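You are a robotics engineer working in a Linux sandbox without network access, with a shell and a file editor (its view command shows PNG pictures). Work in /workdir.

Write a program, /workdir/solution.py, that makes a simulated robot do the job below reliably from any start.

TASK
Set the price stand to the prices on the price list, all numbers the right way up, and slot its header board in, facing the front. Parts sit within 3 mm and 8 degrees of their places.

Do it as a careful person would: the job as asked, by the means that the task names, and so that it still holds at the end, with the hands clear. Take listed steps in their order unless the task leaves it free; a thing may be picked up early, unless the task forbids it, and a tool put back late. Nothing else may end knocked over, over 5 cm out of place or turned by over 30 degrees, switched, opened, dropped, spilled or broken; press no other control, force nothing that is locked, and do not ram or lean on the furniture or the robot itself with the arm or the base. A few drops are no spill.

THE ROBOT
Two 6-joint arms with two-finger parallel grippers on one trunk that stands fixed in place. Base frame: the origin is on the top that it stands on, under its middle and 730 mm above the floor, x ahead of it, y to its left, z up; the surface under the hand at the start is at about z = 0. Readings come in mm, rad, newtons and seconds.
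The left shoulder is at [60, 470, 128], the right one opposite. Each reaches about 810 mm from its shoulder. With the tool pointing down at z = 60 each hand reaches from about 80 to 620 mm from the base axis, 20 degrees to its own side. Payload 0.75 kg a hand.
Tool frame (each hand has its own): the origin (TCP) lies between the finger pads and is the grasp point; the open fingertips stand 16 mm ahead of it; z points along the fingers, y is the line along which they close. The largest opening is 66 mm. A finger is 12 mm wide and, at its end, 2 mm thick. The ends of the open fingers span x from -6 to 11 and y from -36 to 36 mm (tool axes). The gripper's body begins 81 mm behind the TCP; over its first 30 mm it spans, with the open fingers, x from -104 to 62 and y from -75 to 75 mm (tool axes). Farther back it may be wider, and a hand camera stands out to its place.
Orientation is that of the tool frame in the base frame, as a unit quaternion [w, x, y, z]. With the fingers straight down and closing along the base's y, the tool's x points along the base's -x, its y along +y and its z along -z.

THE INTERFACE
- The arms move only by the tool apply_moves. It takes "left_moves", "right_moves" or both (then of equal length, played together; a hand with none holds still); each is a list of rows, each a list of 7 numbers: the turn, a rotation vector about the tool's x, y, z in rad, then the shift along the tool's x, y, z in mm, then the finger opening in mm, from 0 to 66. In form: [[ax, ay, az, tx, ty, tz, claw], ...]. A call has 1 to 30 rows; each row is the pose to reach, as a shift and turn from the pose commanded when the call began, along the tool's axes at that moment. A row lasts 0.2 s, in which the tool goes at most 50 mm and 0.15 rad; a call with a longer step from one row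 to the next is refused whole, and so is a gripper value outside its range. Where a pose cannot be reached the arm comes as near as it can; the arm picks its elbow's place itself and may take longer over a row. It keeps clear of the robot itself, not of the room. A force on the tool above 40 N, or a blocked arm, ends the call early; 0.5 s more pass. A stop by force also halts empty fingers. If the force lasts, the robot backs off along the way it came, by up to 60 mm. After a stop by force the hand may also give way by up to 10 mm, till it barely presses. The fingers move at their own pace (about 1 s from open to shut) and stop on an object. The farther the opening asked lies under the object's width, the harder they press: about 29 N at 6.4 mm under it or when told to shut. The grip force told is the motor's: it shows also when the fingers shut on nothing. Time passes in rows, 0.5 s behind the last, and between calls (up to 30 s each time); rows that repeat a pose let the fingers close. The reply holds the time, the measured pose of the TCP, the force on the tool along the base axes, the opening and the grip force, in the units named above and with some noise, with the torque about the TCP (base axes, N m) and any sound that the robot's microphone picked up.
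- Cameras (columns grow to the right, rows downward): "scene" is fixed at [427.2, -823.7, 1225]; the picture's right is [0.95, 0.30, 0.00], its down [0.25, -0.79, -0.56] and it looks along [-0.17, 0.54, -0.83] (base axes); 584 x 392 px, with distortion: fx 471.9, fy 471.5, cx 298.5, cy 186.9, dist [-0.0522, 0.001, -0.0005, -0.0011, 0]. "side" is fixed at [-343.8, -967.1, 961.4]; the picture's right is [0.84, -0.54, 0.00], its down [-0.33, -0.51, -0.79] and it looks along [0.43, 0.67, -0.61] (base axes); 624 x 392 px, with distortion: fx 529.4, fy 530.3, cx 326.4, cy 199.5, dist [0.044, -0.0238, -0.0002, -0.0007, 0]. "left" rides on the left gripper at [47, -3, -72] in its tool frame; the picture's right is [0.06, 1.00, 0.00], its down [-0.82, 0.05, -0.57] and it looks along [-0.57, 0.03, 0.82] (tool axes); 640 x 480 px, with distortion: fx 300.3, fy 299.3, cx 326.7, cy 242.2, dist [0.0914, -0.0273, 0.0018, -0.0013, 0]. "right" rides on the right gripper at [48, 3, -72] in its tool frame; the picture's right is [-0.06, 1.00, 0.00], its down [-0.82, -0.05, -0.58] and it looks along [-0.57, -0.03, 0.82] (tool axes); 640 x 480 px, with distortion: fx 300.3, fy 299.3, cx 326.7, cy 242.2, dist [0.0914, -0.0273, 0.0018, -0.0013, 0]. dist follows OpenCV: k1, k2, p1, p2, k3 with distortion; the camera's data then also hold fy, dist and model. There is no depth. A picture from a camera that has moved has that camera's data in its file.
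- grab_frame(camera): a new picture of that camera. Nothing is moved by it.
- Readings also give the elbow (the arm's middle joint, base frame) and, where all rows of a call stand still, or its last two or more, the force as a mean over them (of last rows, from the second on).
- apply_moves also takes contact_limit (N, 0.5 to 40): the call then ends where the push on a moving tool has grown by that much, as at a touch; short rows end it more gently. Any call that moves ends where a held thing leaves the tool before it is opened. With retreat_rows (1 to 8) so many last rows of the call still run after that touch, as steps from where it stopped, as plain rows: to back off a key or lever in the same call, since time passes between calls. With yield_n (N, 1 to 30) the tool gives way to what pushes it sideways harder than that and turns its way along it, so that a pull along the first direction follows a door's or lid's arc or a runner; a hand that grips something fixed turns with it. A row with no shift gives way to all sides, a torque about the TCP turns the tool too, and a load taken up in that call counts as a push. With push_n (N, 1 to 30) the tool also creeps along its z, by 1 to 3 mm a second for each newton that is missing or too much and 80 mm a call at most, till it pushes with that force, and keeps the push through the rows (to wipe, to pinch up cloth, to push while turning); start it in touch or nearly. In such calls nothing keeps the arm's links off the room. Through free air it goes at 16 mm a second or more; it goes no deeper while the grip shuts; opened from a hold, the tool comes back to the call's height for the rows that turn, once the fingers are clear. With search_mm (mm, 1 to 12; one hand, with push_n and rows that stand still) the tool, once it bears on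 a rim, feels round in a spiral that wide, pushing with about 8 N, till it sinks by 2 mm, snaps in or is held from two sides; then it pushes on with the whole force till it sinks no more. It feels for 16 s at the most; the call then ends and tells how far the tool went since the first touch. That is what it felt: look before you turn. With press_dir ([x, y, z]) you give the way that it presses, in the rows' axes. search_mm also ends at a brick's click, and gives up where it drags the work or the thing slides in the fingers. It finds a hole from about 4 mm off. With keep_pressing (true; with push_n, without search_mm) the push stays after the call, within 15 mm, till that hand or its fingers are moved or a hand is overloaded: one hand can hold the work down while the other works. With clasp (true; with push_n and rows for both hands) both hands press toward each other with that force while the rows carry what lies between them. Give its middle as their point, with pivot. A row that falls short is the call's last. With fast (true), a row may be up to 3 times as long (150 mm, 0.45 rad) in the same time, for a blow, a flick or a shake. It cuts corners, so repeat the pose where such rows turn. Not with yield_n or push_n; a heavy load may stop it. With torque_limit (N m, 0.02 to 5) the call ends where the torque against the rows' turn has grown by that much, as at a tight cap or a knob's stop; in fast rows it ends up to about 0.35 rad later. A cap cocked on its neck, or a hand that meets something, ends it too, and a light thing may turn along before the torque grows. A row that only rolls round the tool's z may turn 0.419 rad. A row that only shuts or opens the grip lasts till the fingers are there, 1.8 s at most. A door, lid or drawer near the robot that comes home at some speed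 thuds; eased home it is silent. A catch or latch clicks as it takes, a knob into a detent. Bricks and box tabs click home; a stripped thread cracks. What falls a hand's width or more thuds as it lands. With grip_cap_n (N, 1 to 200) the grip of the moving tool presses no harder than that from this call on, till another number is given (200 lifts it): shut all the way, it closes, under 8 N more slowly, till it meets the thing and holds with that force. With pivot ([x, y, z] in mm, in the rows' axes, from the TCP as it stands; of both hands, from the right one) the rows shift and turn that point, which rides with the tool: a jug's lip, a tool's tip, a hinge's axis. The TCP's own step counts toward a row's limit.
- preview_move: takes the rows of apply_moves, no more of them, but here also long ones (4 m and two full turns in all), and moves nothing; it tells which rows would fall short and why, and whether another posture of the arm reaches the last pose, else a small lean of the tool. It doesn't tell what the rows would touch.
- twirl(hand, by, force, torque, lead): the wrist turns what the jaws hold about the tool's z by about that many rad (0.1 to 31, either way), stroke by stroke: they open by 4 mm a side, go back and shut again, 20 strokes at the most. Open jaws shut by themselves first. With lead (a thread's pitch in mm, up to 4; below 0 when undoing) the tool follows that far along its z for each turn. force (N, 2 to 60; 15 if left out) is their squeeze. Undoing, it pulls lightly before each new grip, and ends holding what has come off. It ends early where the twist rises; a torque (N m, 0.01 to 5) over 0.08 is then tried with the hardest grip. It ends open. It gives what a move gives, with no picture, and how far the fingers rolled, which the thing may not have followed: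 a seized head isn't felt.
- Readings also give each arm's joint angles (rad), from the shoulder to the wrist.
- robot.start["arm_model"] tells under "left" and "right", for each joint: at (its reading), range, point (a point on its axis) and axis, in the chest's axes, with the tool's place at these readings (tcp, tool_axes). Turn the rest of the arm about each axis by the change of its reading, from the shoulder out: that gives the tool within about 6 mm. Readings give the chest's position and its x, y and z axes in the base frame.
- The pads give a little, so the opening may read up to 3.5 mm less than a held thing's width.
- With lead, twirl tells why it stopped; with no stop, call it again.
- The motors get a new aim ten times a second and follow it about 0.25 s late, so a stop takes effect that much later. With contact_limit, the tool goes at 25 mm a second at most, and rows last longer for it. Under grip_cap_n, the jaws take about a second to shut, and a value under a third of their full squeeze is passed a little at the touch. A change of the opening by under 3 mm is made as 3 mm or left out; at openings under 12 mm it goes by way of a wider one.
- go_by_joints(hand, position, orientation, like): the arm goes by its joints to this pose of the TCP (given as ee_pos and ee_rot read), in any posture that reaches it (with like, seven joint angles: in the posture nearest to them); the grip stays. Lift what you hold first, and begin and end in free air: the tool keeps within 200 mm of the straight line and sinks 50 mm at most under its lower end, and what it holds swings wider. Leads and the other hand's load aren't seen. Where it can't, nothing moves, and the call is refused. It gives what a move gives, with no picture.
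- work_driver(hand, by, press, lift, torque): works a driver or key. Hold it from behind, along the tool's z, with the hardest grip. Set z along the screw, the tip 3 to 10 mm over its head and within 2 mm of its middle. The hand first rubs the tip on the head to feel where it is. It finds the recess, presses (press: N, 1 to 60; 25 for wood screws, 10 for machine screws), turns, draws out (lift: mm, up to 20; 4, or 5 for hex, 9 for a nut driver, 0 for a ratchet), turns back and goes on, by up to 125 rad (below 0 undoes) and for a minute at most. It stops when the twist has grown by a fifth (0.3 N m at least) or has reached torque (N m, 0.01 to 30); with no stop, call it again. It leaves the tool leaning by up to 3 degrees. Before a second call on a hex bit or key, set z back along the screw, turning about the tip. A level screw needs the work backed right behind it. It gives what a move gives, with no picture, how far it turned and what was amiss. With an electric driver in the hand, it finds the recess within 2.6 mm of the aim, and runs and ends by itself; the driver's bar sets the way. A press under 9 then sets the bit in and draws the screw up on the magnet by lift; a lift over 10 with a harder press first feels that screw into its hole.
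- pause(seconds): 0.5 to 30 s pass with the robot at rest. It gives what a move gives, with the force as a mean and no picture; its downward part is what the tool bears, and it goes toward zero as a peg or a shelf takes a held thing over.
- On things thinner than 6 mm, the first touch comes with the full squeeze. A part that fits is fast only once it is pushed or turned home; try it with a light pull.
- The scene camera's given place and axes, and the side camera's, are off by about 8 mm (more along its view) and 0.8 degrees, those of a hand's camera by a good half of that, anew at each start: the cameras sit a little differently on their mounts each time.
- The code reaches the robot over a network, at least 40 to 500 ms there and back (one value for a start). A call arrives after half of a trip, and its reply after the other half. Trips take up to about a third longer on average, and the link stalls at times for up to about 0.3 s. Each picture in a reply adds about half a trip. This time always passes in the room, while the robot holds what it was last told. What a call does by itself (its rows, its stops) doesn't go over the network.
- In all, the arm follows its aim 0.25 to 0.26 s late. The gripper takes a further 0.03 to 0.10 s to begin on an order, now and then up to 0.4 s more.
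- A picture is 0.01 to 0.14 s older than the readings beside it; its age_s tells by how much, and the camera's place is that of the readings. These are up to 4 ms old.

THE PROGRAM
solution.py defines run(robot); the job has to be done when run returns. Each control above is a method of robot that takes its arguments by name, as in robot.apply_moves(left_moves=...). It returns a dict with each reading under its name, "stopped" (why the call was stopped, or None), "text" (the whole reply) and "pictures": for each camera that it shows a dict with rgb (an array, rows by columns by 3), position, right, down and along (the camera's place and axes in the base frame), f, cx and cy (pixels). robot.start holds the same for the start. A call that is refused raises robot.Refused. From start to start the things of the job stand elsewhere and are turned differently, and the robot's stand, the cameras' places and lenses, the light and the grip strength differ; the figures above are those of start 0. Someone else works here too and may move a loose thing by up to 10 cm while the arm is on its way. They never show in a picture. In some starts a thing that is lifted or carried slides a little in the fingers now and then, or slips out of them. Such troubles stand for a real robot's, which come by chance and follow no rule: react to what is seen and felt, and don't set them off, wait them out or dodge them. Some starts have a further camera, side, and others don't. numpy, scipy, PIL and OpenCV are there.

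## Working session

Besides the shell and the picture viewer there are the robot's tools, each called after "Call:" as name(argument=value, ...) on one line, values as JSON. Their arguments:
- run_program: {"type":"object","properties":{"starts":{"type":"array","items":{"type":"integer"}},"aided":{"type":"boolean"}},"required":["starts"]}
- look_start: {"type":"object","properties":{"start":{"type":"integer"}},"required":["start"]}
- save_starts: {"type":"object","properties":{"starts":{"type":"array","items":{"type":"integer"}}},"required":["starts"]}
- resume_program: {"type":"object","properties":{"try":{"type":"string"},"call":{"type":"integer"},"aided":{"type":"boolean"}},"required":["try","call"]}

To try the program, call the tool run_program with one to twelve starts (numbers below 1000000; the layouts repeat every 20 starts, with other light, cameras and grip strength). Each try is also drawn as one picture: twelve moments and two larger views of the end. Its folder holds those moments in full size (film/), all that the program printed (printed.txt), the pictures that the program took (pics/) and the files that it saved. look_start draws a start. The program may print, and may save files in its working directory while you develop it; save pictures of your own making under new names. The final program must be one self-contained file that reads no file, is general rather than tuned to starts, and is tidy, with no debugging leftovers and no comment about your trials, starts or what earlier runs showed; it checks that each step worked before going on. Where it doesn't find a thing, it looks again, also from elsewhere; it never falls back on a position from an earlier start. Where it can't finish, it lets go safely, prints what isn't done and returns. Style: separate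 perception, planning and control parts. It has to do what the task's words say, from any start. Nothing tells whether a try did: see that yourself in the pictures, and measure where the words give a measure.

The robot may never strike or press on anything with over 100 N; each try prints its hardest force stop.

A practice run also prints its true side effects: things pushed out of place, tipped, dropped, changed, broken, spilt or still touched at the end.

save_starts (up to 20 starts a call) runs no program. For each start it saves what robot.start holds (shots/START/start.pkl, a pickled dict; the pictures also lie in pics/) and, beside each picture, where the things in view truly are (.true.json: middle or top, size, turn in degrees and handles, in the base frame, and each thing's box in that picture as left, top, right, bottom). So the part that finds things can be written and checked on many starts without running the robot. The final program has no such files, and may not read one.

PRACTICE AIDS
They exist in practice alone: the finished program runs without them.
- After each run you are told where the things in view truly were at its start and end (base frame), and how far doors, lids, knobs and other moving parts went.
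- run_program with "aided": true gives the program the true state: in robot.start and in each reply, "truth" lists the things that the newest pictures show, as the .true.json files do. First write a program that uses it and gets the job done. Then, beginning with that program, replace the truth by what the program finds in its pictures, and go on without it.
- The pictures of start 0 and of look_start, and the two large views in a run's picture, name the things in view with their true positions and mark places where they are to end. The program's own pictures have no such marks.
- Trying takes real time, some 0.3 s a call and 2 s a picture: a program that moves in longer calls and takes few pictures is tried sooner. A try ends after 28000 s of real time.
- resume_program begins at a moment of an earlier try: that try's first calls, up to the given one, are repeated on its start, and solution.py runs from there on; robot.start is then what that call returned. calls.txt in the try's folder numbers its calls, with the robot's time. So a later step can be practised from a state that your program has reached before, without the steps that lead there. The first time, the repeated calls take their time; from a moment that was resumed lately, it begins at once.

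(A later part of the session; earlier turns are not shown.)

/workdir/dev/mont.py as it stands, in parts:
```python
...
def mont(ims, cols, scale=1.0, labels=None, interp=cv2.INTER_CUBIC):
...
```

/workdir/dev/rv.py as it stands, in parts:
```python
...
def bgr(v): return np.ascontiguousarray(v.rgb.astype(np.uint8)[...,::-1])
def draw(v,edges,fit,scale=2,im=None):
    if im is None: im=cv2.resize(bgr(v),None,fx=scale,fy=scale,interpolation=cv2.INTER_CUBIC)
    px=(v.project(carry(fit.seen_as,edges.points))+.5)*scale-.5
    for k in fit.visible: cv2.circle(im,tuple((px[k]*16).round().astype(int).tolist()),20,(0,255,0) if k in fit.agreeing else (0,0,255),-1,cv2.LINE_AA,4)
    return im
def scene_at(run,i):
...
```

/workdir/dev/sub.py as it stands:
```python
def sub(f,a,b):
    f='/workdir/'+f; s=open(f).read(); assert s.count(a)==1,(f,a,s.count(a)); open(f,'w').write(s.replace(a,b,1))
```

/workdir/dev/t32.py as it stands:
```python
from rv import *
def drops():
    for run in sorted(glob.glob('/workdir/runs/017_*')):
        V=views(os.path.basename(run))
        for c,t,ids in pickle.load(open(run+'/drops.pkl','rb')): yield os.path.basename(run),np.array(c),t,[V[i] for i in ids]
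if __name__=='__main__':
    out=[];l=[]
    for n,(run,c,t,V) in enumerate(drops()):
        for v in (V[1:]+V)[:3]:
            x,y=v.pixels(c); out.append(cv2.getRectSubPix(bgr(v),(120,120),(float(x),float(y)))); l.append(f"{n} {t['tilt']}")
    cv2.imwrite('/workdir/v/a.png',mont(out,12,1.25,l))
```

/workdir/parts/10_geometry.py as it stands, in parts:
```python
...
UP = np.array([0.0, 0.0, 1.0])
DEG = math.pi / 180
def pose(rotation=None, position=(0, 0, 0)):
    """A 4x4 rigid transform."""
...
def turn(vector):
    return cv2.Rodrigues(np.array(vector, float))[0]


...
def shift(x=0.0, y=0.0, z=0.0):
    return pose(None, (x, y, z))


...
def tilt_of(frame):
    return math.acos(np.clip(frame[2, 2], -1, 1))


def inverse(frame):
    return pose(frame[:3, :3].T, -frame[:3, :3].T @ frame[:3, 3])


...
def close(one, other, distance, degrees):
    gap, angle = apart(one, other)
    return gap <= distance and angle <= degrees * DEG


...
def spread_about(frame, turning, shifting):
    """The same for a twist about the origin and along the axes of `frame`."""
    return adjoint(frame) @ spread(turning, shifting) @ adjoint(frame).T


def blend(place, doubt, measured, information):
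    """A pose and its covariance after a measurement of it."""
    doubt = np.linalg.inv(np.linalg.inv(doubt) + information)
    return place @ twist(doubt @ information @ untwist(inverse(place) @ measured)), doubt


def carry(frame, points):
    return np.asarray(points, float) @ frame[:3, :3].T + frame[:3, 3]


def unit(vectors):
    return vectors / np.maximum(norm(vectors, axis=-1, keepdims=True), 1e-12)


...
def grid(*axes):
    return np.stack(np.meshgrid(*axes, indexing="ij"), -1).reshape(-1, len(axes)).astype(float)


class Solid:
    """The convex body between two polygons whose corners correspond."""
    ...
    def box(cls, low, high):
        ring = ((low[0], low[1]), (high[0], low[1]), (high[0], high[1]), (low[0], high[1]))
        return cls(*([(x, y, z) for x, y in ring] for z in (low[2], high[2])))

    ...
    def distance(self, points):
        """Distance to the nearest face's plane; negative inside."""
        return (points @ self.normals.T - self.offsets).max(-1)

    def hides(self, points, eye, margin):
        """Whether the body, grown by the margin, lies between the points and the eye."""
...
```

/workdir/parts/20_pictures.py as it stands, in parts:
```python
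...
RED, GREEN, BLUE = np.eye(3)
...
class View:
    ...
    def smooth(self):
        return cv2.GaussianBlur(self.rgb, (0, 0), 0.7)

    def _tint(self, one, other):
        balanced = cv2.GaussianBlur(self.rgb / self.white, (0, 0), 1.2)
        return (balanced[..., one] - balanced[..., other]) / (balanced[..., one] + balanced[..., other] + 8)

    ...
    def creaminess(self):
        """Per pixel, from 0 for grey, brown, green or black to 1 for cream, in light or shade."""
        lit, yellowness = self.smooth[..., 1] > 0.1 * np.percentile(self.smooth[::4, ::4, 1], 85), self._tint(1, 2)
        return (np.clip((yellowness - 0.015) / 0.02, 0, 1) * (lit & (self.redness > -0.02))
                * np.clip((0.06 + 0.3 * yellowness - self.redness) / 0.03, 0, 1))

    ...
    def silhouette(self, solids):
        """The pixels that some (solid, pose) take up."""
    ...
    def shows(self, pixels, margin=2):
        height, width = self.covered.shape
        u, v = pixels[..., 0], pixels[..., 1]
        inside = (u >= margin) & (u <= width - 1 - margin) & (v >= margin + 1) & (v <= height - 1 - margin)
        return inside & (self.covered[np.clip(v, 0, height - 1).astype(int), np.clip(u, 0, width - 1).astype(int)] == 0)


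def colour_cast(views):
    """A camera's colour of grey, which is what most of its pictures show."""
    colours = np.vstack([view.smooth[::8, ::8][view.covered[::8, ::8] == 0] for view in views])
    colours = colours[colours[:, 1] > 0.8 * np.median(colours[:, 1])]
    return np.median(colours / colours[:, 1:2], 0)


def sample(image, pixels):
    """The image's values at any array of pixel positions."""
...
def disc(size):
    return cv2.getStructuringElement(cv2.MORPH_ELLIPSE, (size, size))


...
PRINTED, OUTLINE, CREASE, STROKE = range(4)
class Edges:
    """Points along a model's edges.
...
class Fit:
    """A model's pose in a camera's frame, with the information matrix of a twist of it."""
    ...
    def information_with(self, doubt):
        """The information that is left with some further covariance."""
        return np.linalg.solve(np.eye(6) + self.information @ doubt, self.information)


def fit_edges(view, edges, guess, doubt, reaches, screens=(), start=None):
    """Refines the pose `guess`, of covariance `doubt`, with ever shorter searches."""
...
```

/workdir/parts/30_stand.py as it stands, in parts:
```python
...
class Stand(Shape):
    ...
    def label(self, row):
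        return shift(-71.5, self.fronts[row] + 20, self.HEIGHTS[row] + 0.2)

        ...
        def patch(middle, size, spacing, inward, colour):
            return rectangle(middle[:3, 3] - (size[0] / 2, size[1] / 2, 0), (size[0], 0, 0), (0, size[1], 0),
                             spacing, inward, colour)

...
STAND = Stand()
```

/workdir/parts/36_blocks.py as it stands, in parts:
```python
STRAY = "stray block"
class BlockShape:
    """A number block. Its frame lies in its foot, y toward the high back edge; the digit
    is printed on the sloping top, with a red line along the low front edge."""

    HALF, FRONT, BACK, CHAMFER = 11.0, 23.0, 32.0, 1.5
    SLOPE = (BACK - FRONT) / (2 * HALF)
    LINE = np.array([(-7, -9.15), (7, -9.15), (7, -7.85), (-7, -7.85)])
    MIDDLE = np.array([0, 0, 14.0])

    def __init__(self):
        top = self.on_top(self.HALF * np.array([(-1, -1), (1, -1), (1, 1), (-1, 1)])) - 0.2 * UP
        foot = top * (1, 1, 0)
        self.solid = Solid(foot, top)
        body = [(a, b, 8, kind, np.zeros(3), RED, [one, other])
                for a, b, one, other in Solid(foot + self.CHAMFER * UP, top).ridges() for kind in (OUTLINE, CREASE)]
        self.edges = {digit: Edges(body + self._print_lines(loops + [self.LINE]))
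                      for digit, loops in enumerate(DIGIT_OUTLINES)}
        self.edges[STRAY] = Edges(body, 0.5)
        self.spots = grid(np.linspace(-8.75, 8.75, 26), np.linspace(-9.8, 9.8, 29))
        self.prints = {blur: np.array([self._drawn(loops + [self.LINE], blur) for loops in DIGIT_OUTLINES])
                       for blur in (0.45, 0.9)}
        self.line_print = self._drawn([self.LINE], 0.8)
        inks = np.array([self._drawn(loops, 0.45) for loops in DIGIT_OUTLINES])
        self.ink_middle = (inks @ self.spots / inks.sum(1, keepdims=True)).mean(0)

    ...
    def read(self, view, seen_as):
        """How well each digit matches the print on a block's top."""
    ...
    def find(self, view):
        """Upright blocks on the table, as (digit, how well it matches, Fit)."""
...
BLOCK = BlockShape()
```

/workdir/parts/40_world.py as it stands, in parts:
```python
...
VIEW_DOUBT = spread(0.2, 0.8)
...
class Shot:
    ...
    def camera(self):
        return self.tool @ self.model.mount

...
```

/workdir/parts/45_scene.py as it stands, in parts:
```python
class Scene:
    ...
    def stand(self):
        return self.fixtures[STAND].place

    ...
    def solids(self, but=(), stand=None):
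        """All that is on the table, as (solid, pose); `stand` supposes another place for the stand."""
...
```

View /workdir/v/a.png

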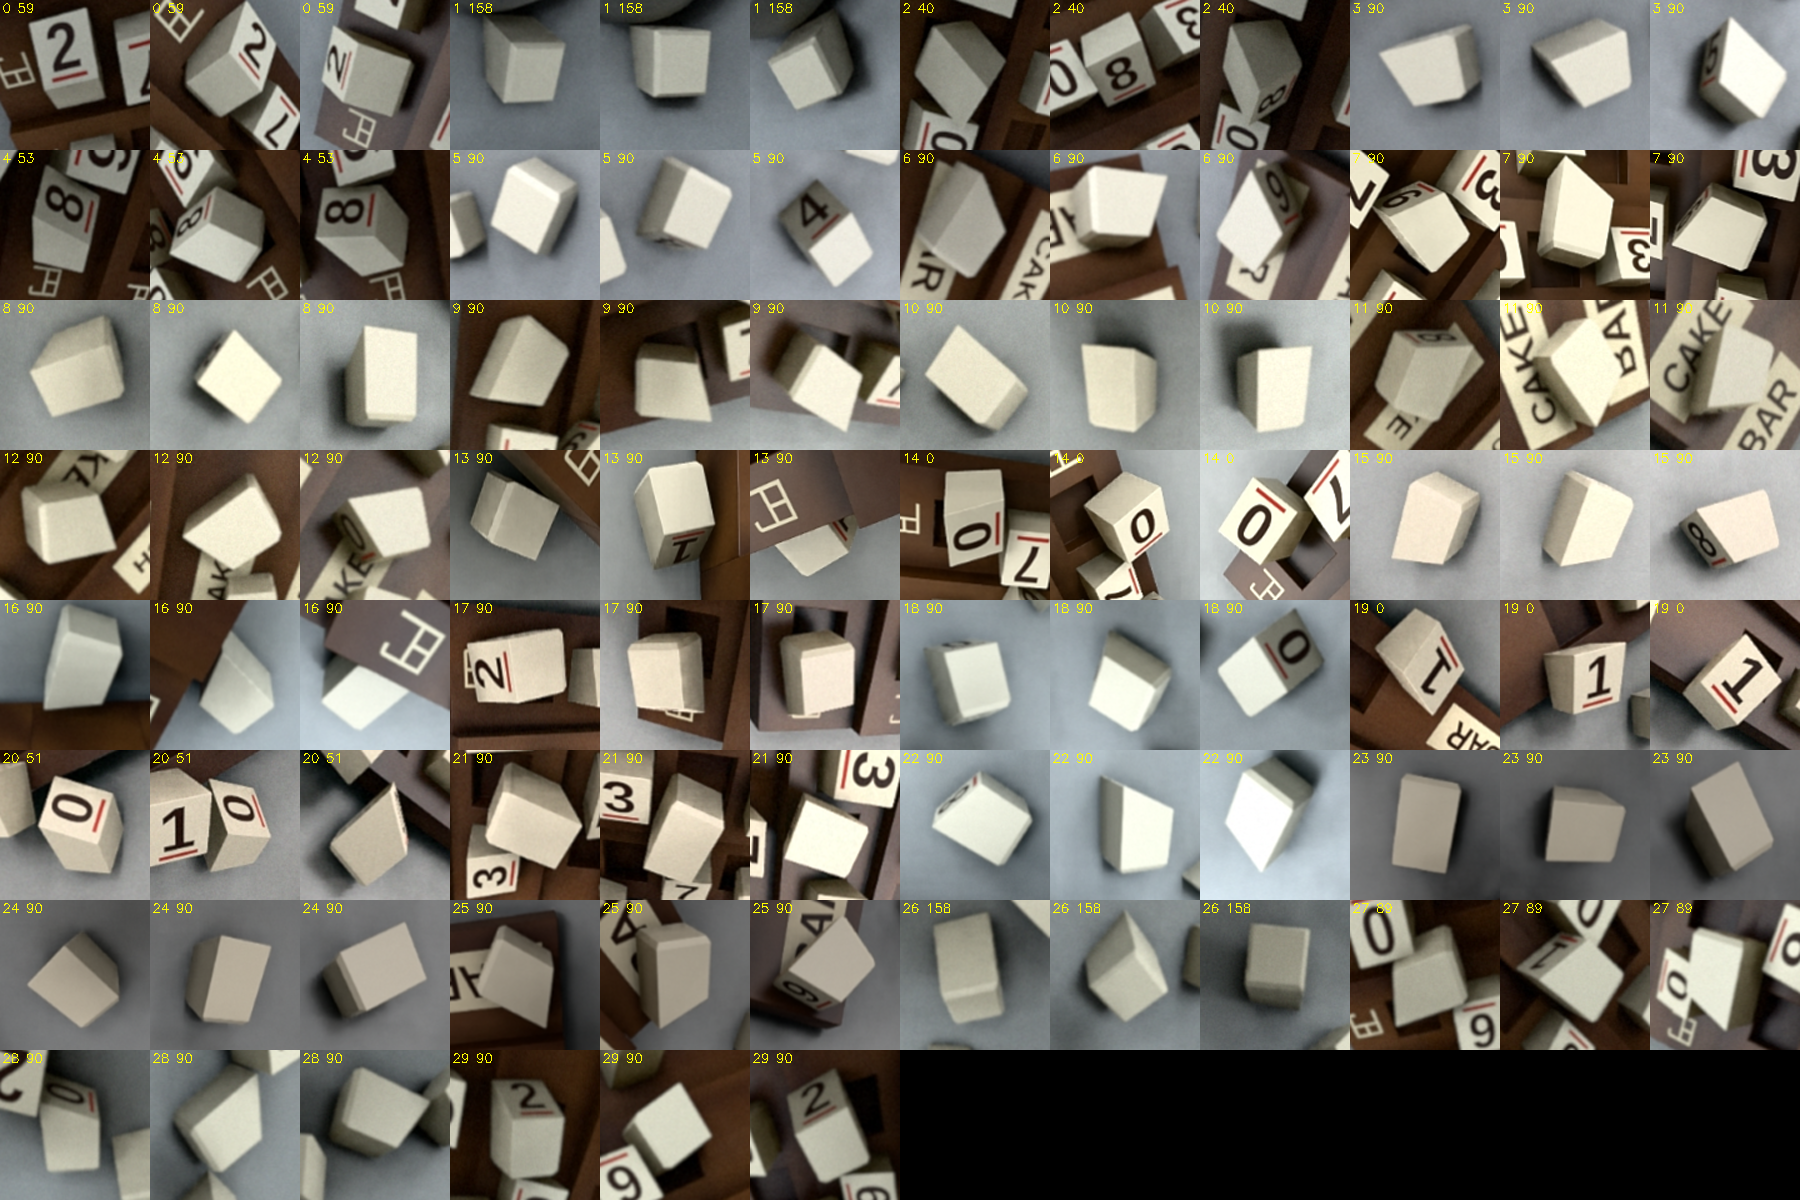

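```bash
cd /workdir/dev && cat > ../parts/38_strays.py <<'E'
# ======================================================================
# Perception: blocks that have fallen and lie anyhow
# ======================================================================

def stray_evidence(view, known):
    """Per pixel 1 for lit cream, -1 for other colours, and 0 where it is unclear or `known` cream solids lie."""
    cream, shade = view.creaminess.astype(np.float32), view.smooth[..., 1]
    lit = np.clip(shade / cv2.dilate(shade * cream + 1, np.ones((41, 41))) * 3 - 1.1, 0.1, 1)
    evidence = cv2.morphologyEx(cream * (1 + lit) - 1, cv2.MORPH_CLOSE, disc(7))
    return evidence * (cv2.dilate(view.silhouette(known + view.robot), disc(5)) + view.covered == 0)


class Patch:
    """A picture's evidence round a point, on a plane square to the line of sight."""

    HALF, STEP = 60.0, 0.5

    def __init__(self, view, evidence, point, screens):
        eye = view.camera[:3, 3]
        sight, self.depth = unit(point - eye), norm(point - eye)
        right = unit(np.cross(view.camera[:3, 1], sight))
        self.frame = pose(np.column_stack([right, np.cross(sight, right), sight]), eye)
        axis = np.arange(-self.HALF, self.HALF, self.STEP)
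        points = carry(self.frame, grid(axis, axis, [self.depth]) * (1 - 16 / self.depth))
        pixels = view.pixels(points)
        values = sample(evidence, pixels) * view.shows(pixels)
        for solid, place in screens:
            values[solid.hides(carry(inverse(place), points), carry(inverse(place), eye), 0.0)] = 0
        self.sums = np.cumsum(values.reshape(len(axis), -1).T, 1) * self.STEP

    def within(self, corners, faces):
        """The evidence in the silhouettes of many convex bodies, summed along their edges."""
        seen = carry(inverse(self.frame), corners)
        flat = seen[..., :2] / seen[..., 2:] * self.depth + self.HALF
        start, end = flat[:, faces], flat[:, np.roll(faces, -1, 1)]
        rise = (end - start)[..., 1]
        sums = sample(self.sums, np.linspace(start, end, 11)[1::2] / self.STEP).mean(0)
        return ((sums * rise).sum(2) * np.sign(((start + end)[..., 0] * rise).sum(2))).sum(1) / 2


def silhouette_poses(patches, point):
    """Distinct block poses near a point whose silhouettes gather the most evidence, the best first."""
    def merit(turns, middles):
        corners = (BLOCK.solid.corners - BLOCK.MIDDLE) @ turns.transpose(0, 2, 1) + middles[:, None]
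        sunk = np.maximum(-1 - corners[..., 2].min(1), 0)
        return np.mean([patch.within(corners, np.array(BLOCK.solid.faces)) for patch in patches], 0) - 20 * sunk

    chance, count = np.random.default_rng(0), 400
    turns = Rotation.from_quat(chance.normal(size=(count, 4))).as_matrix()
    middles = chance.normal(point, 6, (count, 3))
    merits = merit(turns, middles)
    for size in np.geomspace(4, 0.3, 120):
        new_turns = Rotation.from_rotvec(chance.normal(0, size / 12, (count, 3))).as_matrix() @ turns
        new_middles = chance.normal(middles + (middles[merits.argmax()] - middles) * size / 10, size / 2)
        new_merits = merit(new_turns, new_middles)
        better = new_merits > merits
        turns[better], middles[better], merits[better] = new_turns[better], new_middles[better], new_merits[better]
    found = []
    for k in np.argsort(-merits)[:150]:
        place = pose(turns[k], middles[k]) @ shift(*-BLOCK.MIDDLE)
        if not any(close(place, other, 8, 15) for other, _ in found):
            found.append((place, merits[k]))
    return found


def refit_stray(view, place, doubt, solids, reaches=(5, 3, 2)):
    """A block's pose and its covariance after fitting its edges in one picture, and the Fit."""
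    screens = [(solid, inverse(place) @ where, -1.0) for solid, where in solids
               if solid.distance(carry(inverse(where), place[:3, 3])) < 60]
    fit = fit_edges(view, BLOCK.edges[STRAY], inverse(view.camera) @ place, doubt + VIEW_DOUBT, reaches, screens)
    return *blend(place, doubt, view.camera @ fit.seen_as, fit.information_with(VIEW_DOUBT)), fit


def fit_stray(views, point, solids, cream):
    """The pose of a block that several pictures show near a point; None if it isn't a block."""
    best, best_score = None, 0.0
    patches = [Patch(view, stray_evidence(view, cream), point, solids) for view in views]
    DBG.clear()
    for place, merit in silhouette_poses(patches, point)[:20]:
        doubt, shares, prints = spread_about(shift(*BLOCK.MIDDLE), 6, 2), [], []
        for view in views * 2:
            place, doubt, fit = refit_stray(view, place, 1.5 * doubt, solids)
            shares.append(fit.share)
            if unit(inverse(fit.seen_as)[:3, 3] - 2 * BLOCK.MIDDLE) @ BLOCK.solid.normals[1] > 0.25:
                prints.append(BLOCK.read(view, fit.seen_as).max() - 0.5)
        share = np.mean(shares[len(views):])
        score = share + merit / 300 + max(prints, default=0) / 2
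        DBG.append((score,share,merit,max(prints,default=0),place))
        if share > 0.6 and merit > 250 and score > best_score:
            best, best_score = place, score
    return best
DBG=[]
E
cat > t33.py <<'E'
from t32 import *
out=[];l=[]; prev={}
for n,(run,c,t,V) in enumerate(drops()):
    if len(sys.argv)>1 and str(n) not in sys.argv[1:]: continue
    S,M,d=scene_at(run,V[-1].i); V=V[1:]
    lab=[(Solid.box((-30,-12,-1),(30,12,0)),S.stand@STAND.label(r)) for r in range(4)]
    old=[(BLOCK.solid,p) for p in prev.get(run,[])]
    t0=time.process_time(); place=fit_stray(V,c+(5,-4,3),S.solids()+old,S.solids([STAND])+lab+old); t0=time.process_time()-t0
    D=sorted(DBG,key=lambda x:-x[0]); p=D[0][4]; prev.setdefault(run,[]).append(p)
    alt=next((x for x in D if not close(x[4],p,8,20)),D[0])
    print(n,'ok' if place is not None else 'NONE',t['tilt'],round(tilt_of(p)/DEG),(carry(p,(0,0,16))-c).round(1),np.round(D[0][:4],2),np.round(alt[:4],2),'rank',[x is D[0] for x in DBG].index(True),len(DBG),f'{t0:.1f}s')
    for v in (V*3)[:3]:
        f=refit_stray(v,p,VIEW_DOUBT,S.solids())[2]; x,y=v.pixels(c); out.append(cv2.getRectSubPix(draw(v,BLOCK.edges[STRAY],f,1.5),(150,150),(float(x*1.5),float(y*1.5)))); l.append(n)
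cv2.imwrite('/workdir/v/a.png',mont(out,12,1,l))
E
python3 t33.py
```

```text
0 ok 59 58 [-4.4 -1.7 -0.6] [  3.3    0.97 623.99   0.49] [  2.9    0.71 657.98   0.  ] rank 7 16 1.8s
1 ok 158 158 [-6.4 -1.3 -0.7] [  2.93   0.97 589.43   0.  ] [  2.57   0.65 573.89   0.  ] rank 3 20 1.9s
2 ok 40 40 [-4.5 -1.4  0.8] [  2.73   0.95 462.74   0.46] [  2.27   0.73 462.97   0.  ] rank 1 20 2.0s
3 ok 90 83 [-4.9 -1.1  0.4] [  2.92   0.73 672.8   -0.12] [  2.89   0.79 629.33   0.  ] rank 0 16 1.7s
4 ok 53 53 [-3.9 -1.5  0.4] [  3.24   0.92 628.23   0.46] [  2.86   0.71 644.53   0.  ] rank 2 17 1.8s
5 ok 90 95 [-5.3 -2.7 -0.8] [  2.92   0.78 592.29   0.34] [  2.44   0.67 530.25   0.  ] rank 0 9 1.4s
6 NONE 90 107 [-6.8 -2.5 -0.2] [  1.21   0.56 193.9    0.  ] [  1.2    0.6  181.87   0.  ] rank 1 20 1.8s
7 ok 90 91 [-2.5  0.7  0.6] [  3.02   0.94 611.44   0.09] [  2.76   0.79 589.66   0.  ] rank 0 20 1.8s
8 ok 90 94 [-3.   2.   0.3] [  3.47   0.89 773.14   0.  ] [  2.99   0.71 681.34   0.  ] rank 0 18 1.7s
9 ok 90 91 [-2.5  1.4  1.3] [  3.03   0.89 641.37   0.  ] [  2.7    0.74 587.74   0.  ] rank 0 15 1.6s
10 ok 90 92 [-3.7  1.3  0.8] [  3.49   0.88 784.02   0.  ] [  3.01   0.77 727.63  -0.36] rank 0 14 1.5s
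11 ok 90 87 [-1.6  0.5  0. ] [  1.82   0.65 353.75   0.  ] [  1.8    0.56 372.23   0.  ] rank 11 20 1.8s
12 ok 90 94 [-3.8  0.6  1.7] [  2.47   0.9  450.74   0.14] [  2.18   0.77 421.99   0.  ] rank 0 17 1.7s
13 ok 90 93 [-2.9  1.3  0.4] [  2.79   0.83 545.05   0.28] [  2.53   0.82 511.48   0.  ] rank 0 12 1.6s
14 ok 0 0 [-3.   0.2 -0.6] [  3.16   0.98 581.38   0.48] [  2.53   0.68 554.93   0.  ] rank 0 20 2.0s
15 ok 90 93 [-4.   1.9  1. ] [  3.26   0.87 696.01   0.14] [  2.87   0.74 638.58   0.  ] rank 0 10 1.3s
16 ok 90 94 [-4.5  2.8 -0.3] [  2.84   0.75 628.3    0.  ] [  2.81   0.78 642.56  -0.23] rank 1 12 1.4s
17 ok 90 96 [-4.8  3.5  3.3] [  3.08   0.67 677.9    0.3 ] [  2.85   0.73 636.52   0.  ] rank 0 10 1.5s
18 ok 90 91 [-3.2  1.3  0.2] [  3.1    0.83 615.47   0.44] [  2.57   0.67 571.72   0.  ] rank 0 11 1.5s
19 NONE 0 0 [-3.7  3.7 -0.3] [  2.04   0.98 244.51   0.49] [  1.43   0.69 221.94   0.  ] rank 0 15 1.5s
20 ok 51 50 [-3.2  2.9 -1.1] [  3.13   1.   574.36   0.44] [  2.46   0.64 545.6    0.  ] rank 0 20 1.8s
21 ok 90 94 [-3.7  2.2  0. ] [  2.65   0.91 521.95   0.  ] [  2.31   0.63 505.45   0.  ] rank 0 20 2.0s
22 ok 90 90 [-3.7  3.1 -0.5] [  1.99   0.76 369.66   0.  ] [  1.69   0.67 306.64   0.  ] rank 0 15 1.7s
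23 ok 90 90 [-0.4  0.  -0.8] [  3.33   0.87 738.82   0.  ] [  3.     0.7  690.95   0.  ] rank 0 15 1.5s
24 ok 90 91 [ 0.7  0.  -0.3] [  3.23   0.87 709.28   0.  ] [  2.61   0.66 647.7   -0.43] rank 0 11 1.4s
25 ok 90 94 [ 0.7 -1.   0.3] [  1.79   0.91 277.57  -0.09] [  1.63   0.78 255.26   0.  ] rank 1 20 1.7s
26 ok 158 160 [-1.  -2.2  0.6] [  3.33   0.93 718.55   0.  ] [  2.78   0.7  624.95   0.  ] rank 0 11 1.4s
27 ok 89 90 [ 1.  -1.8  0.7] [  2.64   0.89 477.1    0.33] [  2.28   0.78 447.85   0.  ] rank 0 20 1.8s
28 ok 90 92 [-0.8 -1.7  0.2] [  2.87   0.78 613.93   0.09] [  2.67   0.76 574.47   0.  ] rank 0 14 1.4s
29 ok 90 91 [ 1.3 -1.5  1.5] [  2.94   0.83 574.2    0.39] [  2.49   0.67 547.81   0.  ] rank 0 20 1.7s
```

View /workdir/v/a.png

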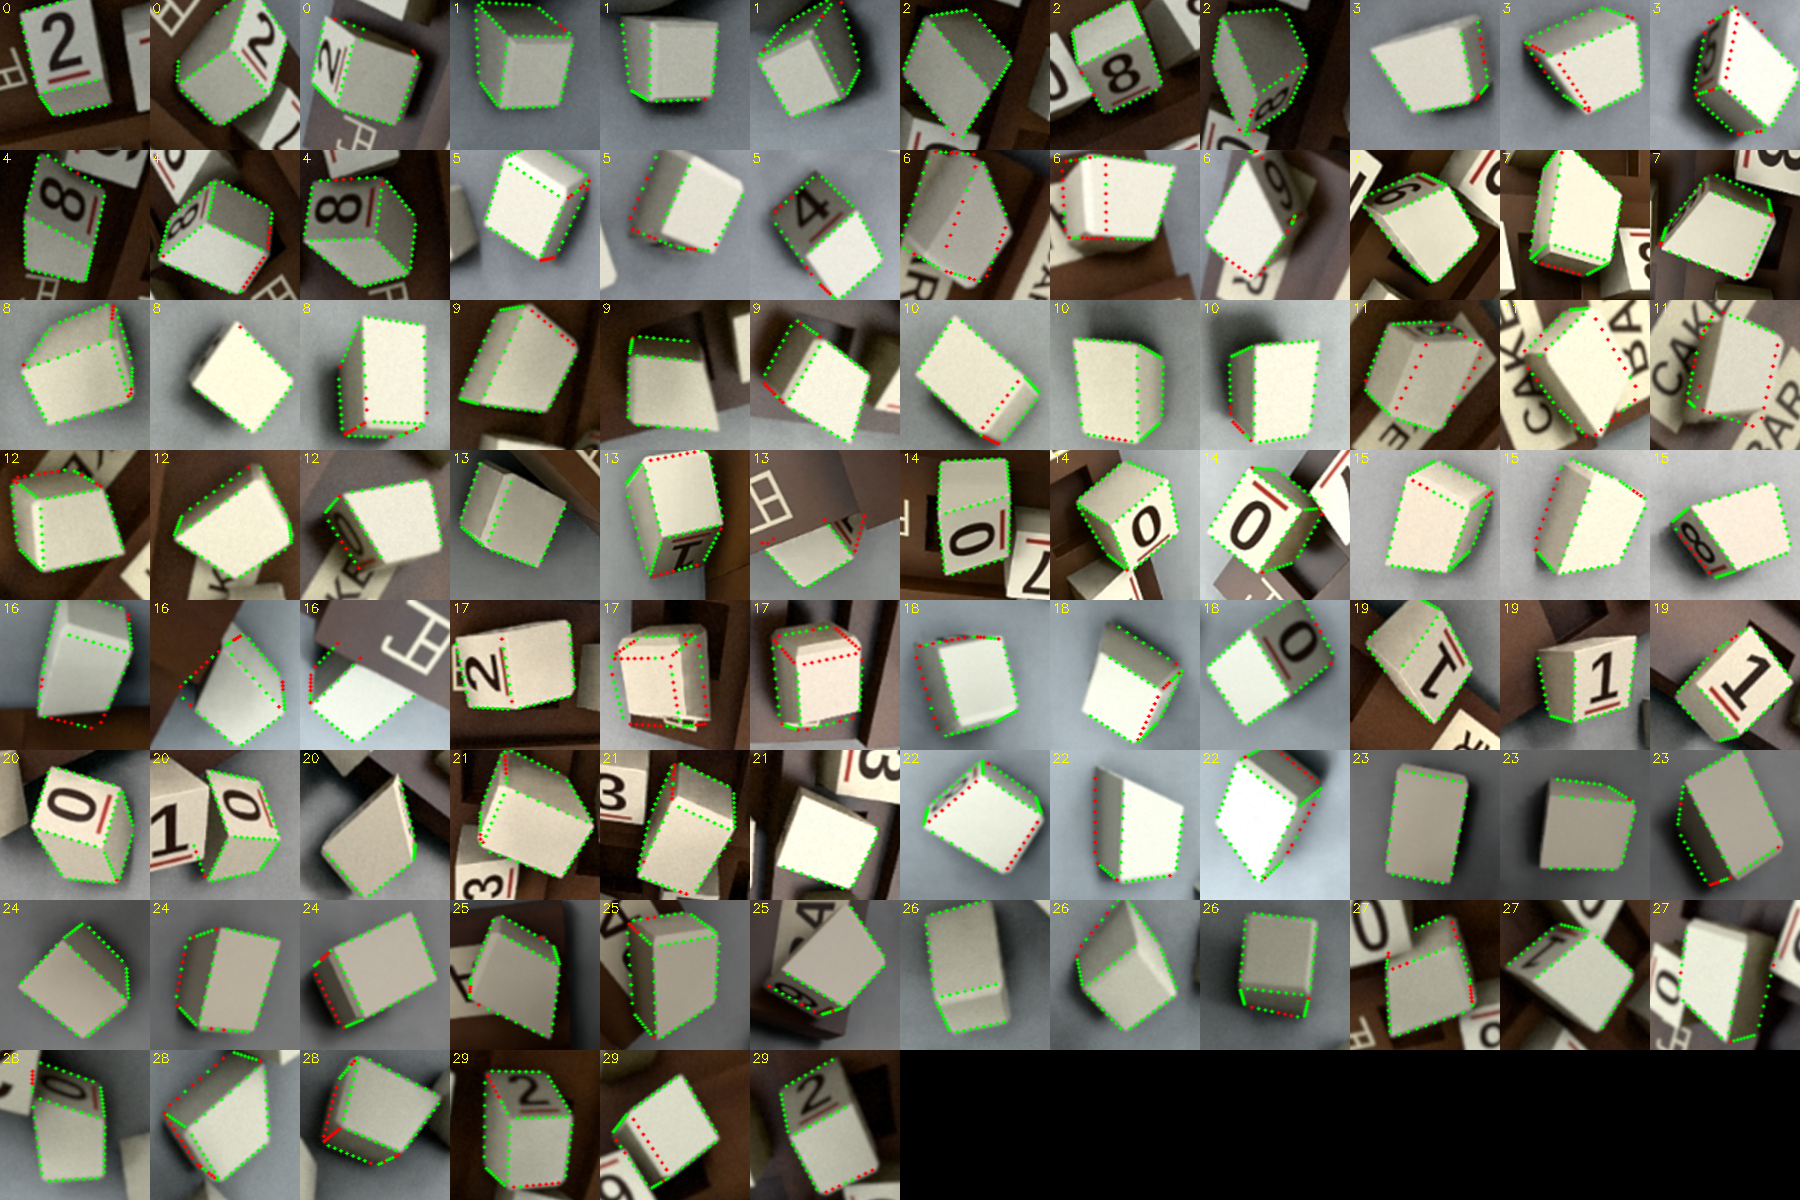

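```bash
cd /workdir/dev && cat > t34.py <<'E'
from t32 import *
out=[]
for n,(run,c,t,V) in enumerate(drops()):
    if n in (19,22,15,17):
        for v in V:
            px=v.pixels(c+(-3,2,6)); print(n,v.d['side'],v.white,sample(v.smooth,px[None]).round(),sample(v.redness,px[None]),sample(v._tint(1,2),px[None]),colour_cast([v]))
    if n in (8,10,23,24):
        v=V[3] if n==8 else V[1]; x,y=v.pixels(c); out.append(cv2.resize(cv2.getRectSubPix(bgr(v),(100,100),(float(x),float(y))),None,fx=4.5,fy=4.5,interpolation=cv2.INTER_CUBIC))
cv2.imwrite('/workdir/v/a.png',np.hstack(out))
E
python3 t34.py
```

```text
15 left [1.002 1.    0.987] [[ 98. 100.  96.]] [-0.007] [0.01] [1.002 1.    0.985]
15 left [1.002 1.    0.987] [[248. 233. 212.]] [0.03] [0.041] [1.001 1.    0.99 ]
15 left [1.002 1.    0.987] [[254. 248. 222.]] [0.009] [0.048] [1.   1.   0.99]
15 left [1.002 1.    0.987] [[253. 241. 222.]] [0.026] [0.035] [1.    1.    0.992]
17 left [1.002 1.    0.987] [[254. 255. 231.]] [-0.001] [0.043] [1.002 1.    0.992]
17 left [1.002 1.    0.987] [[227. 214. 189.]] [0.029] [0.053] [1.005 1.    0.984]
17 left [1.002 1.    0.987] [[240. 226. 200.]] [0.027] [0.055] [1.003 1.    0.989]
17 left [1.002 1.    0.987] [[249. 235. 216.]] [0.028] [0.035] [1.004 1.    0.988]
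19 right [0.934 1.    1.032] [[91. 90. 82.]] [0.039] [0.058] [0.932 1.    1.035]
19 left [1.002 1.    0.987] [[201. 190. 169.]] [0.029] [0.053] [1.029 1.    0.958]
19 left [1.002 1.    0.987] [[232. 219. 195.]] [0.029] [0.051] [1.002 1.    0.986]
19 left [1.002 1.    0.987] [[245. 233. 207.]] [0.024] [0.05] [1.003 1.    0.987]
22 right [0.934 1.    1.032] [[239. 242. 228.]] [0.027] [0.046] [0.932 1.    1.035]
22 right [0.934 1.    1.032] [[238. 241. 225.]] [0.026] [0.05] [0.932 1.    1.034]
22 right [0.934 1.    1.032] [[254. 255. 240.]] [0.03] [0.045] [0.93  1.    1.036]
22 right [0.934 1.    1.032] [[255. 255. 255.]] [0.033] [0.016] [0.933 1.    1.037]
```

View /workdir/v/a.png

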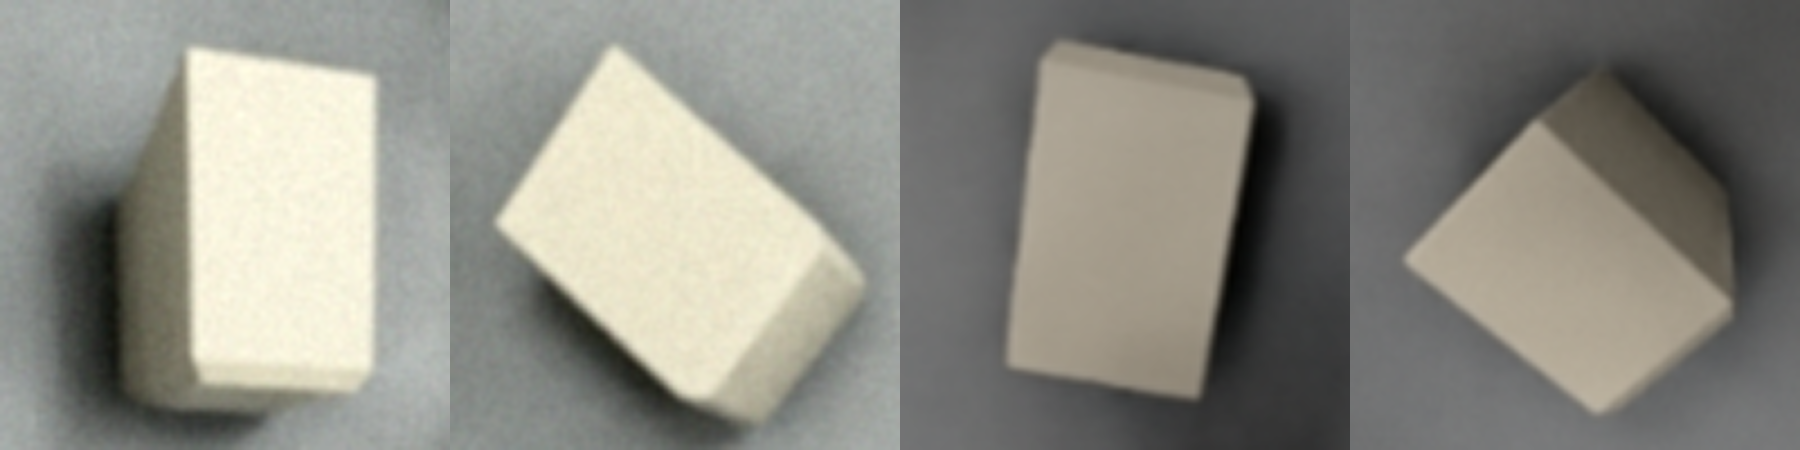

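```bash
cd /workdir/dev && python3 - <<'E'
from sub import sub
f='parts/36_blocks.py'
sub(f,"HALF, FRONT, BACK, CHAMFER = 11.0, 23.0, 32.0, 1.5","HALF, FRONT, BACK, CHAMFER_HEIGHT, SOLE_HALF = 11.0, 23.0, 32.0, float(os.environ.get('CH',2.0)), float(os.environ.get('SH',9.5))")
sub(f,'''        body = [(a, b, 8, kind, np.zeros(3), RED, [one, other])
                for a, b, one, other in Solid(foot + self.CHAMFER * UP, top).ridges() for kind in (OUTLINE, CREASE)]
''','''        waist = foot + self.CHAMFER_HEIGHT * UP
        chamfer = Solid(foot * self.SOLE_HALF / self.HALF, waist)
        ridges = [ridge for ridge in Solid(waist, top).ridges() if ridge[1][2] > self.CHAMFER_HEIGHT]
        ridges += zip(waist, np.roll(waist, -1, 0), self.solid.normals[2:], chamfer.normals[2:])
        body = [(a, b, 8, kind, np.zeros(3), RED, [one, other]) for a, b, one, other in ridges
                for kind in (OUTLINE, CREASE)]
        sole = [(a, b, 8, kind, np.zeros(3), RED, [one, other]) for a, b, one, other in chamfer.ridges() if b[2] == 0
                for kind in (OUTLINE, CREASE)]
''')
sub(f,"Edges(body, 0.5)","Edges(body + sole, 0.5)")
f='parts/20_pictures.py'
sub(f,'''        return (np.clip((yellowness - 0.015) / 0.02, 0, 1) * (lit & (self.redness > -0.02))
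''','''        glaring = self.smooth[..., :2].min(2) > 250
        return (np.clip((yellowness - 0.015) / 0.02, glaring, 1) * (lit & (self.redness > -0.02))
''')
f='parts/38_strays.py'
sub(f,'''    evidence = cv2.morphologyEx(cream * (1 + lit) - 1, cv2.MORPH_CLOSE, disc(7))
    return evidence * (cv2.dilate(view.silhouette(known + view.robot), disc(5)) + view.covered == 0)
''','''    evidence = cream * (1 + lit) - 1
    evidence = np.where(cv2.dilate(view.silhouette(known), disc(5)), np.clip(evidence, -0.5, 0.15),
                        cv2.morphologyEx(evidence, cv2.MORPH_CLOSE, disc(7)))
    return evidence * (view.silhouette(view.robot) + view.covered == 0)
''')
sub(f,'''def fit_stray(''','''def settled(place):
    """The block laid flat on its lowest face, on the table or the step of about that height; None if it is far from that."""
    face = (BLOCK.solid.normals @ place[2, :3]).argmin()
    middle, down = carry(place, BLOCK.MIDDLE), place[:3, :3] @ BLOCK.solid.normals[face]
    heights = np.array((0, *STAND.HEIGHTS)) + BLOCK.solid.offsets[face] - BLOCK.solid.normals[face] @ BLOCK.MIDDLE
    height = heights[np.abs(heights - middle[2]).argmin()]
    if abs(height - middle[2]) > 4 or down[2] > -0.94:
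        return None
    return pose(turn(np.cross(UP, down)) @ place[:3, :3], (*middle[:2], height)) @ shift(*-BLOCK.MIDDLE)


def fit_stray(''')
sub(f,'''    for place, merit in silhouette_poses(patches, point)[:20]:
        doubt, shares, prints = spread_about(shift(*BLOCK.MIDDLE), 6, 2), [], []
''','''    loose = silhouette_poses(patches, point)[:20]
    for place, tilting, bonus in [(place, 6, 0.0) for place in loose] + [(settled(place), 0.3, 0.08) for place in loose]:
        if place is None:
            continue
        doubt = spread_about(pose(place[:3, :3].T, BLOCK.MIDDLE), (tilting, tilting, 6), (2, 2, 0.4 + tilting / 4))
        shares, prints = [], []
''')
sub(f,'''        share = np.mean(shares[len(views):])
''','''        share = np.mean(shares[len(views):])
        merit = np.mean([patch.within(carry(place, BLOCK.solid.corners)[None]) for patch in patches])
''')
sub(f,"score = share + merit","score = bonus + share + merit")
sub(f,'''    def within(self, corners, faces):
        """The evidence in the silhouettes of many convex bodies, summed along their edges."""
        seen = carry(inverse(self.frame), corners)
''','''    def within(self, corners):
        """The evidence in the silhouettes of many blocks, summed along their edges."""
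        seen, faces = carry(inverse(self.frame), corners), np.array(BLOCK.solid.faces)
''')
sub(f,"patch.within(corners, np.array(BLOCK.solid.faces))","patch.within(corners)")
sub(f,'''for other, _ in found):
            found.append((place, merits[k]))''','''for other in found):
            found.append(place)''')
E
for p in "2 9.5" "2 10" "1.5 9.5" "2.5 9.5" "2.5 9.8" "2 9"; do set -- $p; echo $p $(CH=$1 SH=$2 python3 t33.py 1 3 5 8 10 12 15 17 23 26 | tr -d '[]' | awk '{s+=$9; printf "%s ",$9} END {print s/NR}'); done; grep -B22 "DROP.*one block" ../runs/017_start211/log.txt | grep sees
```

```text
2 9.5 0.93 0.75 0.83 0.92 0.87 0.85 0.86 0.87 0.88 0.81 0.857
2 10 0.88 0.75 0.84 0.9 0.89 0.85 0.85 0.88 0.88 0.88 0.86
1.5 9.5 0.9 0.8 0.8 0.91 0.88 0.88 0.88 0.89 0.88 0.77 0.859
2.5 9.5 0.93 0.73 0.85 0.85 0.9 0.86 0.85 0.89 0.88 0.88 0.862
2.5 9.8 0.93 0.75 0.85 0.85 0.88 0.85 0.85 0.88 0.88 0.88 0.86
2 9 0.75 0.78 0.87 0.92 0.85 0.85 0.84 0.87 0.93 0.79 0.845
191  436.3     sees price stand 9 0 4 8 5 slip [-0.0, -0.0, 0.0] [-0.1, -0.5, -0.5]
194  448.1     sees price stand slip [0.1, -0.0, -0.0] [-0.4, -0.2, 0.1]
196  455.4     sees price stand 1 0 4 slip [-0.2, 0.1, -0.0] [-0.2, -0.8, -0.3]
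198  459.6     sees price stand 0 4 slip [0.1, -0.1, 0.1] [0.4, -0.1, -0.2]
```

```bash
cd /workdir/dev && python3 - <<'E'
from sub import sub
sub('parts/36_blocks.py',"float(os.environ.get('CH',2.0)), float(os.environ.get('SH',9.5))","2.0, 9.7")
from t32 import *
for n,(run,c,t,V) in enumerate(drops()):
    if n==19:
        for v in V:
            print(v.i,[(d,round(s,2),(v.d['then']@f.seen_as)[:3,3].round(1),round(tilt_of(v.camera@f.seen_as)/DEG),round(f.share,2)) for d,s,f in BLOCK.find(v)])
            print('    ',[(k,p[:2,3].round().tolist()) for k,p in v.d['things'] if k in('1','price stand')])
E
python3 t33.py
```

```text
45 [(9, np.float64(0.97), array([ 341.8, -162.2,    0.6]), 0, 0.98), (1, np.float64(0.97), array([350. , 122.9,  19.9]), 1, 0.97), (3, np.float64(0.97), array([334.7,  55.7,  16.7]), 2, 0.99), (0, np.float64(0.97), array([310.8, 169.5,   0.7]), 1, 0.94), (7, np.float64(0.94), array([304.1, 108.3,   4.8]), 4, 0.94), (6, np.float64(0.97), array([300.5,   9. ,  27.9]), 2, 1.0), (4, np.float64(0.98), array([280.9, 230.2,  -1.5]), 1, 0.97), (0, np.float64(0.98), array([270.8,  59.5,  14.8]), 1, 0.99), (8, np.float64(0.95), array([ 229.5, -190.8,   -0.8]), 0, 0.92), (5, np.float64(0.96), array([221.3, 228.2,   0.6]), 1, 0.89)]
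     [('price stand', [340.0, 17.0])]
46 [(7, np.float64(0.99), array([305.8, 103.9,  10.7]), 3, 0.97), (1, np.float64(0.98), array([349.9, 123.8,  18.6]), 1, 1.0), (0, np.float64(0.99), array([270.6,  55.3,  18.5]), 6, 0.94), (3, np.float64(0.99), array([335.3,  53. ,  17.1]), 2, 0.91)]
     [('price stand', [340.0, 17.0])]
47 [(7, np.float64(0.98), array([304.3, 104.6,   8.7]), 1, 0.93), (1, np.float64(0.97), array([346.8, 128.3,  11.6]), 4, 0.95), (0, np.float64(0.97), array([310.4, 169.9,  -0.5]), 0, 0.97), (4, np.float64(0.98), array([281.2, 228.8,  -0.1]), 0, 0.99), (5, np.float64(0.86), array([219.5, 229.9,  -0.7]), 2, 0.92)]
     [('price stand', [340.0, 17.0]), ('1', [343.0, 131.0])]
48 [(0, np.float64(0.86), array([257. ,  46.7,   4.9]), 6, 0.76), (1, np.float64(0.99), array([348.3, 122.3,  17.3]), 5, 0.92), (7, np.float64(0.98), array([302.4, 100.8,   7.4]), 7, 0.85), (0, np.float64(0.98), array([310.7, 169.9,  -0.3]), 1, 0.92), (4, np.float64(0.98), array([281.5, 228.8,   0.3]), 0, 0.99)]
     [('price stand', [340.0, 17.0]), ('1', [343.0, 131.0])]
0 ok 59 58 [-4.3 -1.5 -0.4] [  3.24   0.94 616.39   0.49] [  2.8    0.67 640.67   0.  ] rank 9 21 2.0s
1 ok 158 158 [-6.2 -1.4 -0.2] [  2.93   0.91 580.9    0.  ] [  2.4    0.6  542.79   0.  ] rank 20 22 2.0s
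2 ok 40 41 [-4.5 -1.4  1. ] [  2.69   0.93 458.69   0.46] [  2.11   0.67 430.45   0.  ] rank 0 26 2.2s
3 ok 90 90 [-4.5 -1.  -0.2] [  3.16   0.75 658.6    0.28] [  2.79   0.65 618.3    0.  ] rank 15 28 2.3s
4 ok 53 53 [-3.8 -1.6  0.5] [  3.2    0.92 614.36   0.47] [  2.61   0.6  604.78   0.  ] rank 2 20 2.1s
5 ok 90 90 [-4.4 -1.8 -0. ] [  3.06   0.84 577.49   0.43] [  2.49   0.76 532.61  -0.24] rank 8 16 1.7s
6 ok 90 90 [-4.7 -1.6 -0.3] [  1.95   0.85 257.05   0.33] [  1.39   0.59 238.66   0.  ] rank 20 26 2.1s
7 ok 90 90 [-2.5  0.7 -0.1] [  3.07   0.95 596.02   0.1 ] [  2.77   0.81 561.61   0.  ] rank 20 30 2.2s
8 ok 90 90 [-2.9  1.4 -0.2] [  3.55   0.93 762.55   0.  ] [  2.96   0.76 674.5   -0.26] rank 18 32 2.2s
9 ok 90 90 [-3.   0.8  0.5] [  3.04   0.87 627.73   0.  ] [  2.53   0.62 549.43   0.  ] rank 17 24 2.0s
10 ok 90 90 [-3.3  1.2  0.1] [  3.49   0.86 763.62   0.  ] [  2.94   0.68 705.73  -0.35] rank 15 24 2.0s
11 ok 90 90 [-3.   1.1 -0.3] [  2.28   0.74 439.79   0.  ] [  2.08   0.66 402.19   0.  ] rank 20 25 2.2s
12 ok 90 90 [-3.3  0.9 -0. ] [  2.68   0.85 478.31   0.31] [  2.3    0.72 448.68   0.  ] rank 16 24 2.1s
13 ok 90 90 [-2.3  1.  -0.2] [  2.98   0.92 534.16   0.4 ] [  2.5    0.83 474.28   0.  ] rank 12 24 2.1s
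14 ok 0 0 [-3.   0.2 -0.5] [  3.     0.98 512.19   0.48] [  2.34   0.58 527.94   0.  ] rank 20 27 2.4s
15 ok 90 90 [-3.8  2.6 -0.1] [  3.44   0.86 693.28   0.39] [  2.91   0.75 622.79   0.  ] rank 10 19 1.9s
16 ok 90 90 [-3.6  2.5  0.1] [  2.81   0.79 624.8   -0.27] [  2.79   0.77 582.33   0.  ] rank 12 22 2.0s
17 ok 90 90 [-3.1  2.7 -0.6] [  3.32   0.86 648.37   0.43] [  2.69   0.91 605.12  -0.46] rank 9 14 1.7s
18 ok 90 90 [-2.9  1.9  0.1] [  3.24   0.88 615.46   0.45] [  2.5    0.75 550.87  -0.34] rank 11 22 2.0s
19 ok 0 0 [-3.6  3.7 -0.3] [  2.17   0.97 265.13   0.49] [  1.48   0.64 251.46   0.  ] rank 8 12 1.7s
20 ok 51 50 [-3.   3.1 -0.4] [  3.12   1.   570.65   0.44] [  2.33   0.71 518.75  -0.21] rank 0 22 2.0s
21 ok 90 90 [-3.5  2.7 -0.4] [  2.88   0.88 577.81   0.  ] [  2.38   0.5  562.99   0.  ] rank 21 26 2.3s
22 ok 90 90 [-3.6  3.  -0. ] [  2.99   0.78 639.12   0.  ] [  2.68   0.66 581.74   0.  ] rank 12 23 2.0s
23 ok 90 90 [-0.2  0.  -0.4] [  3.38   0.88 726.6    0.  ] [  2.99   0.66 674.18   0.  ] rank 15 27 2.1s
24 ok 90 90 [0.8 0.2 0. ] [  3.24   0.82 700.64   0.  ] [  2.71   0.58 615.13   0.  ] rank 11 18 1.8s
25 ok 90 90 [ 0.9 -0.1 -0.5] [  2.27   0.92 330.39   0.34] [  1.64   0.6  288.97   0.  ] rank 20 27 2.0s
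26 ok 158 158 [-0.9 -2.  -0. ] [  3.35   0.9  709.85   0.  ] [  2.75   0.62 673.03  -0.39] rank 11 20 1.8s
27 ok 89 90 [ 0.9 -1.8  0.5] [  2.66   0.85 492.17   0.33] [  1.98   0.45 436.32   0.  ] rank 0 30 2.3s
28 ok 90 90 [-0.8 -1.7  0.1] [  3.04   0.88 610.76   0.09] [  2.66   0.76 547.55   0.  ] rank 20 34 2.3s
29 ok 90 90 [ 1.3 -1.6  0.9] [  2.95   0.78 567.74   0.39] [  2.42   0.75 565.28  -0.42] rank 16 23 2.0s
```

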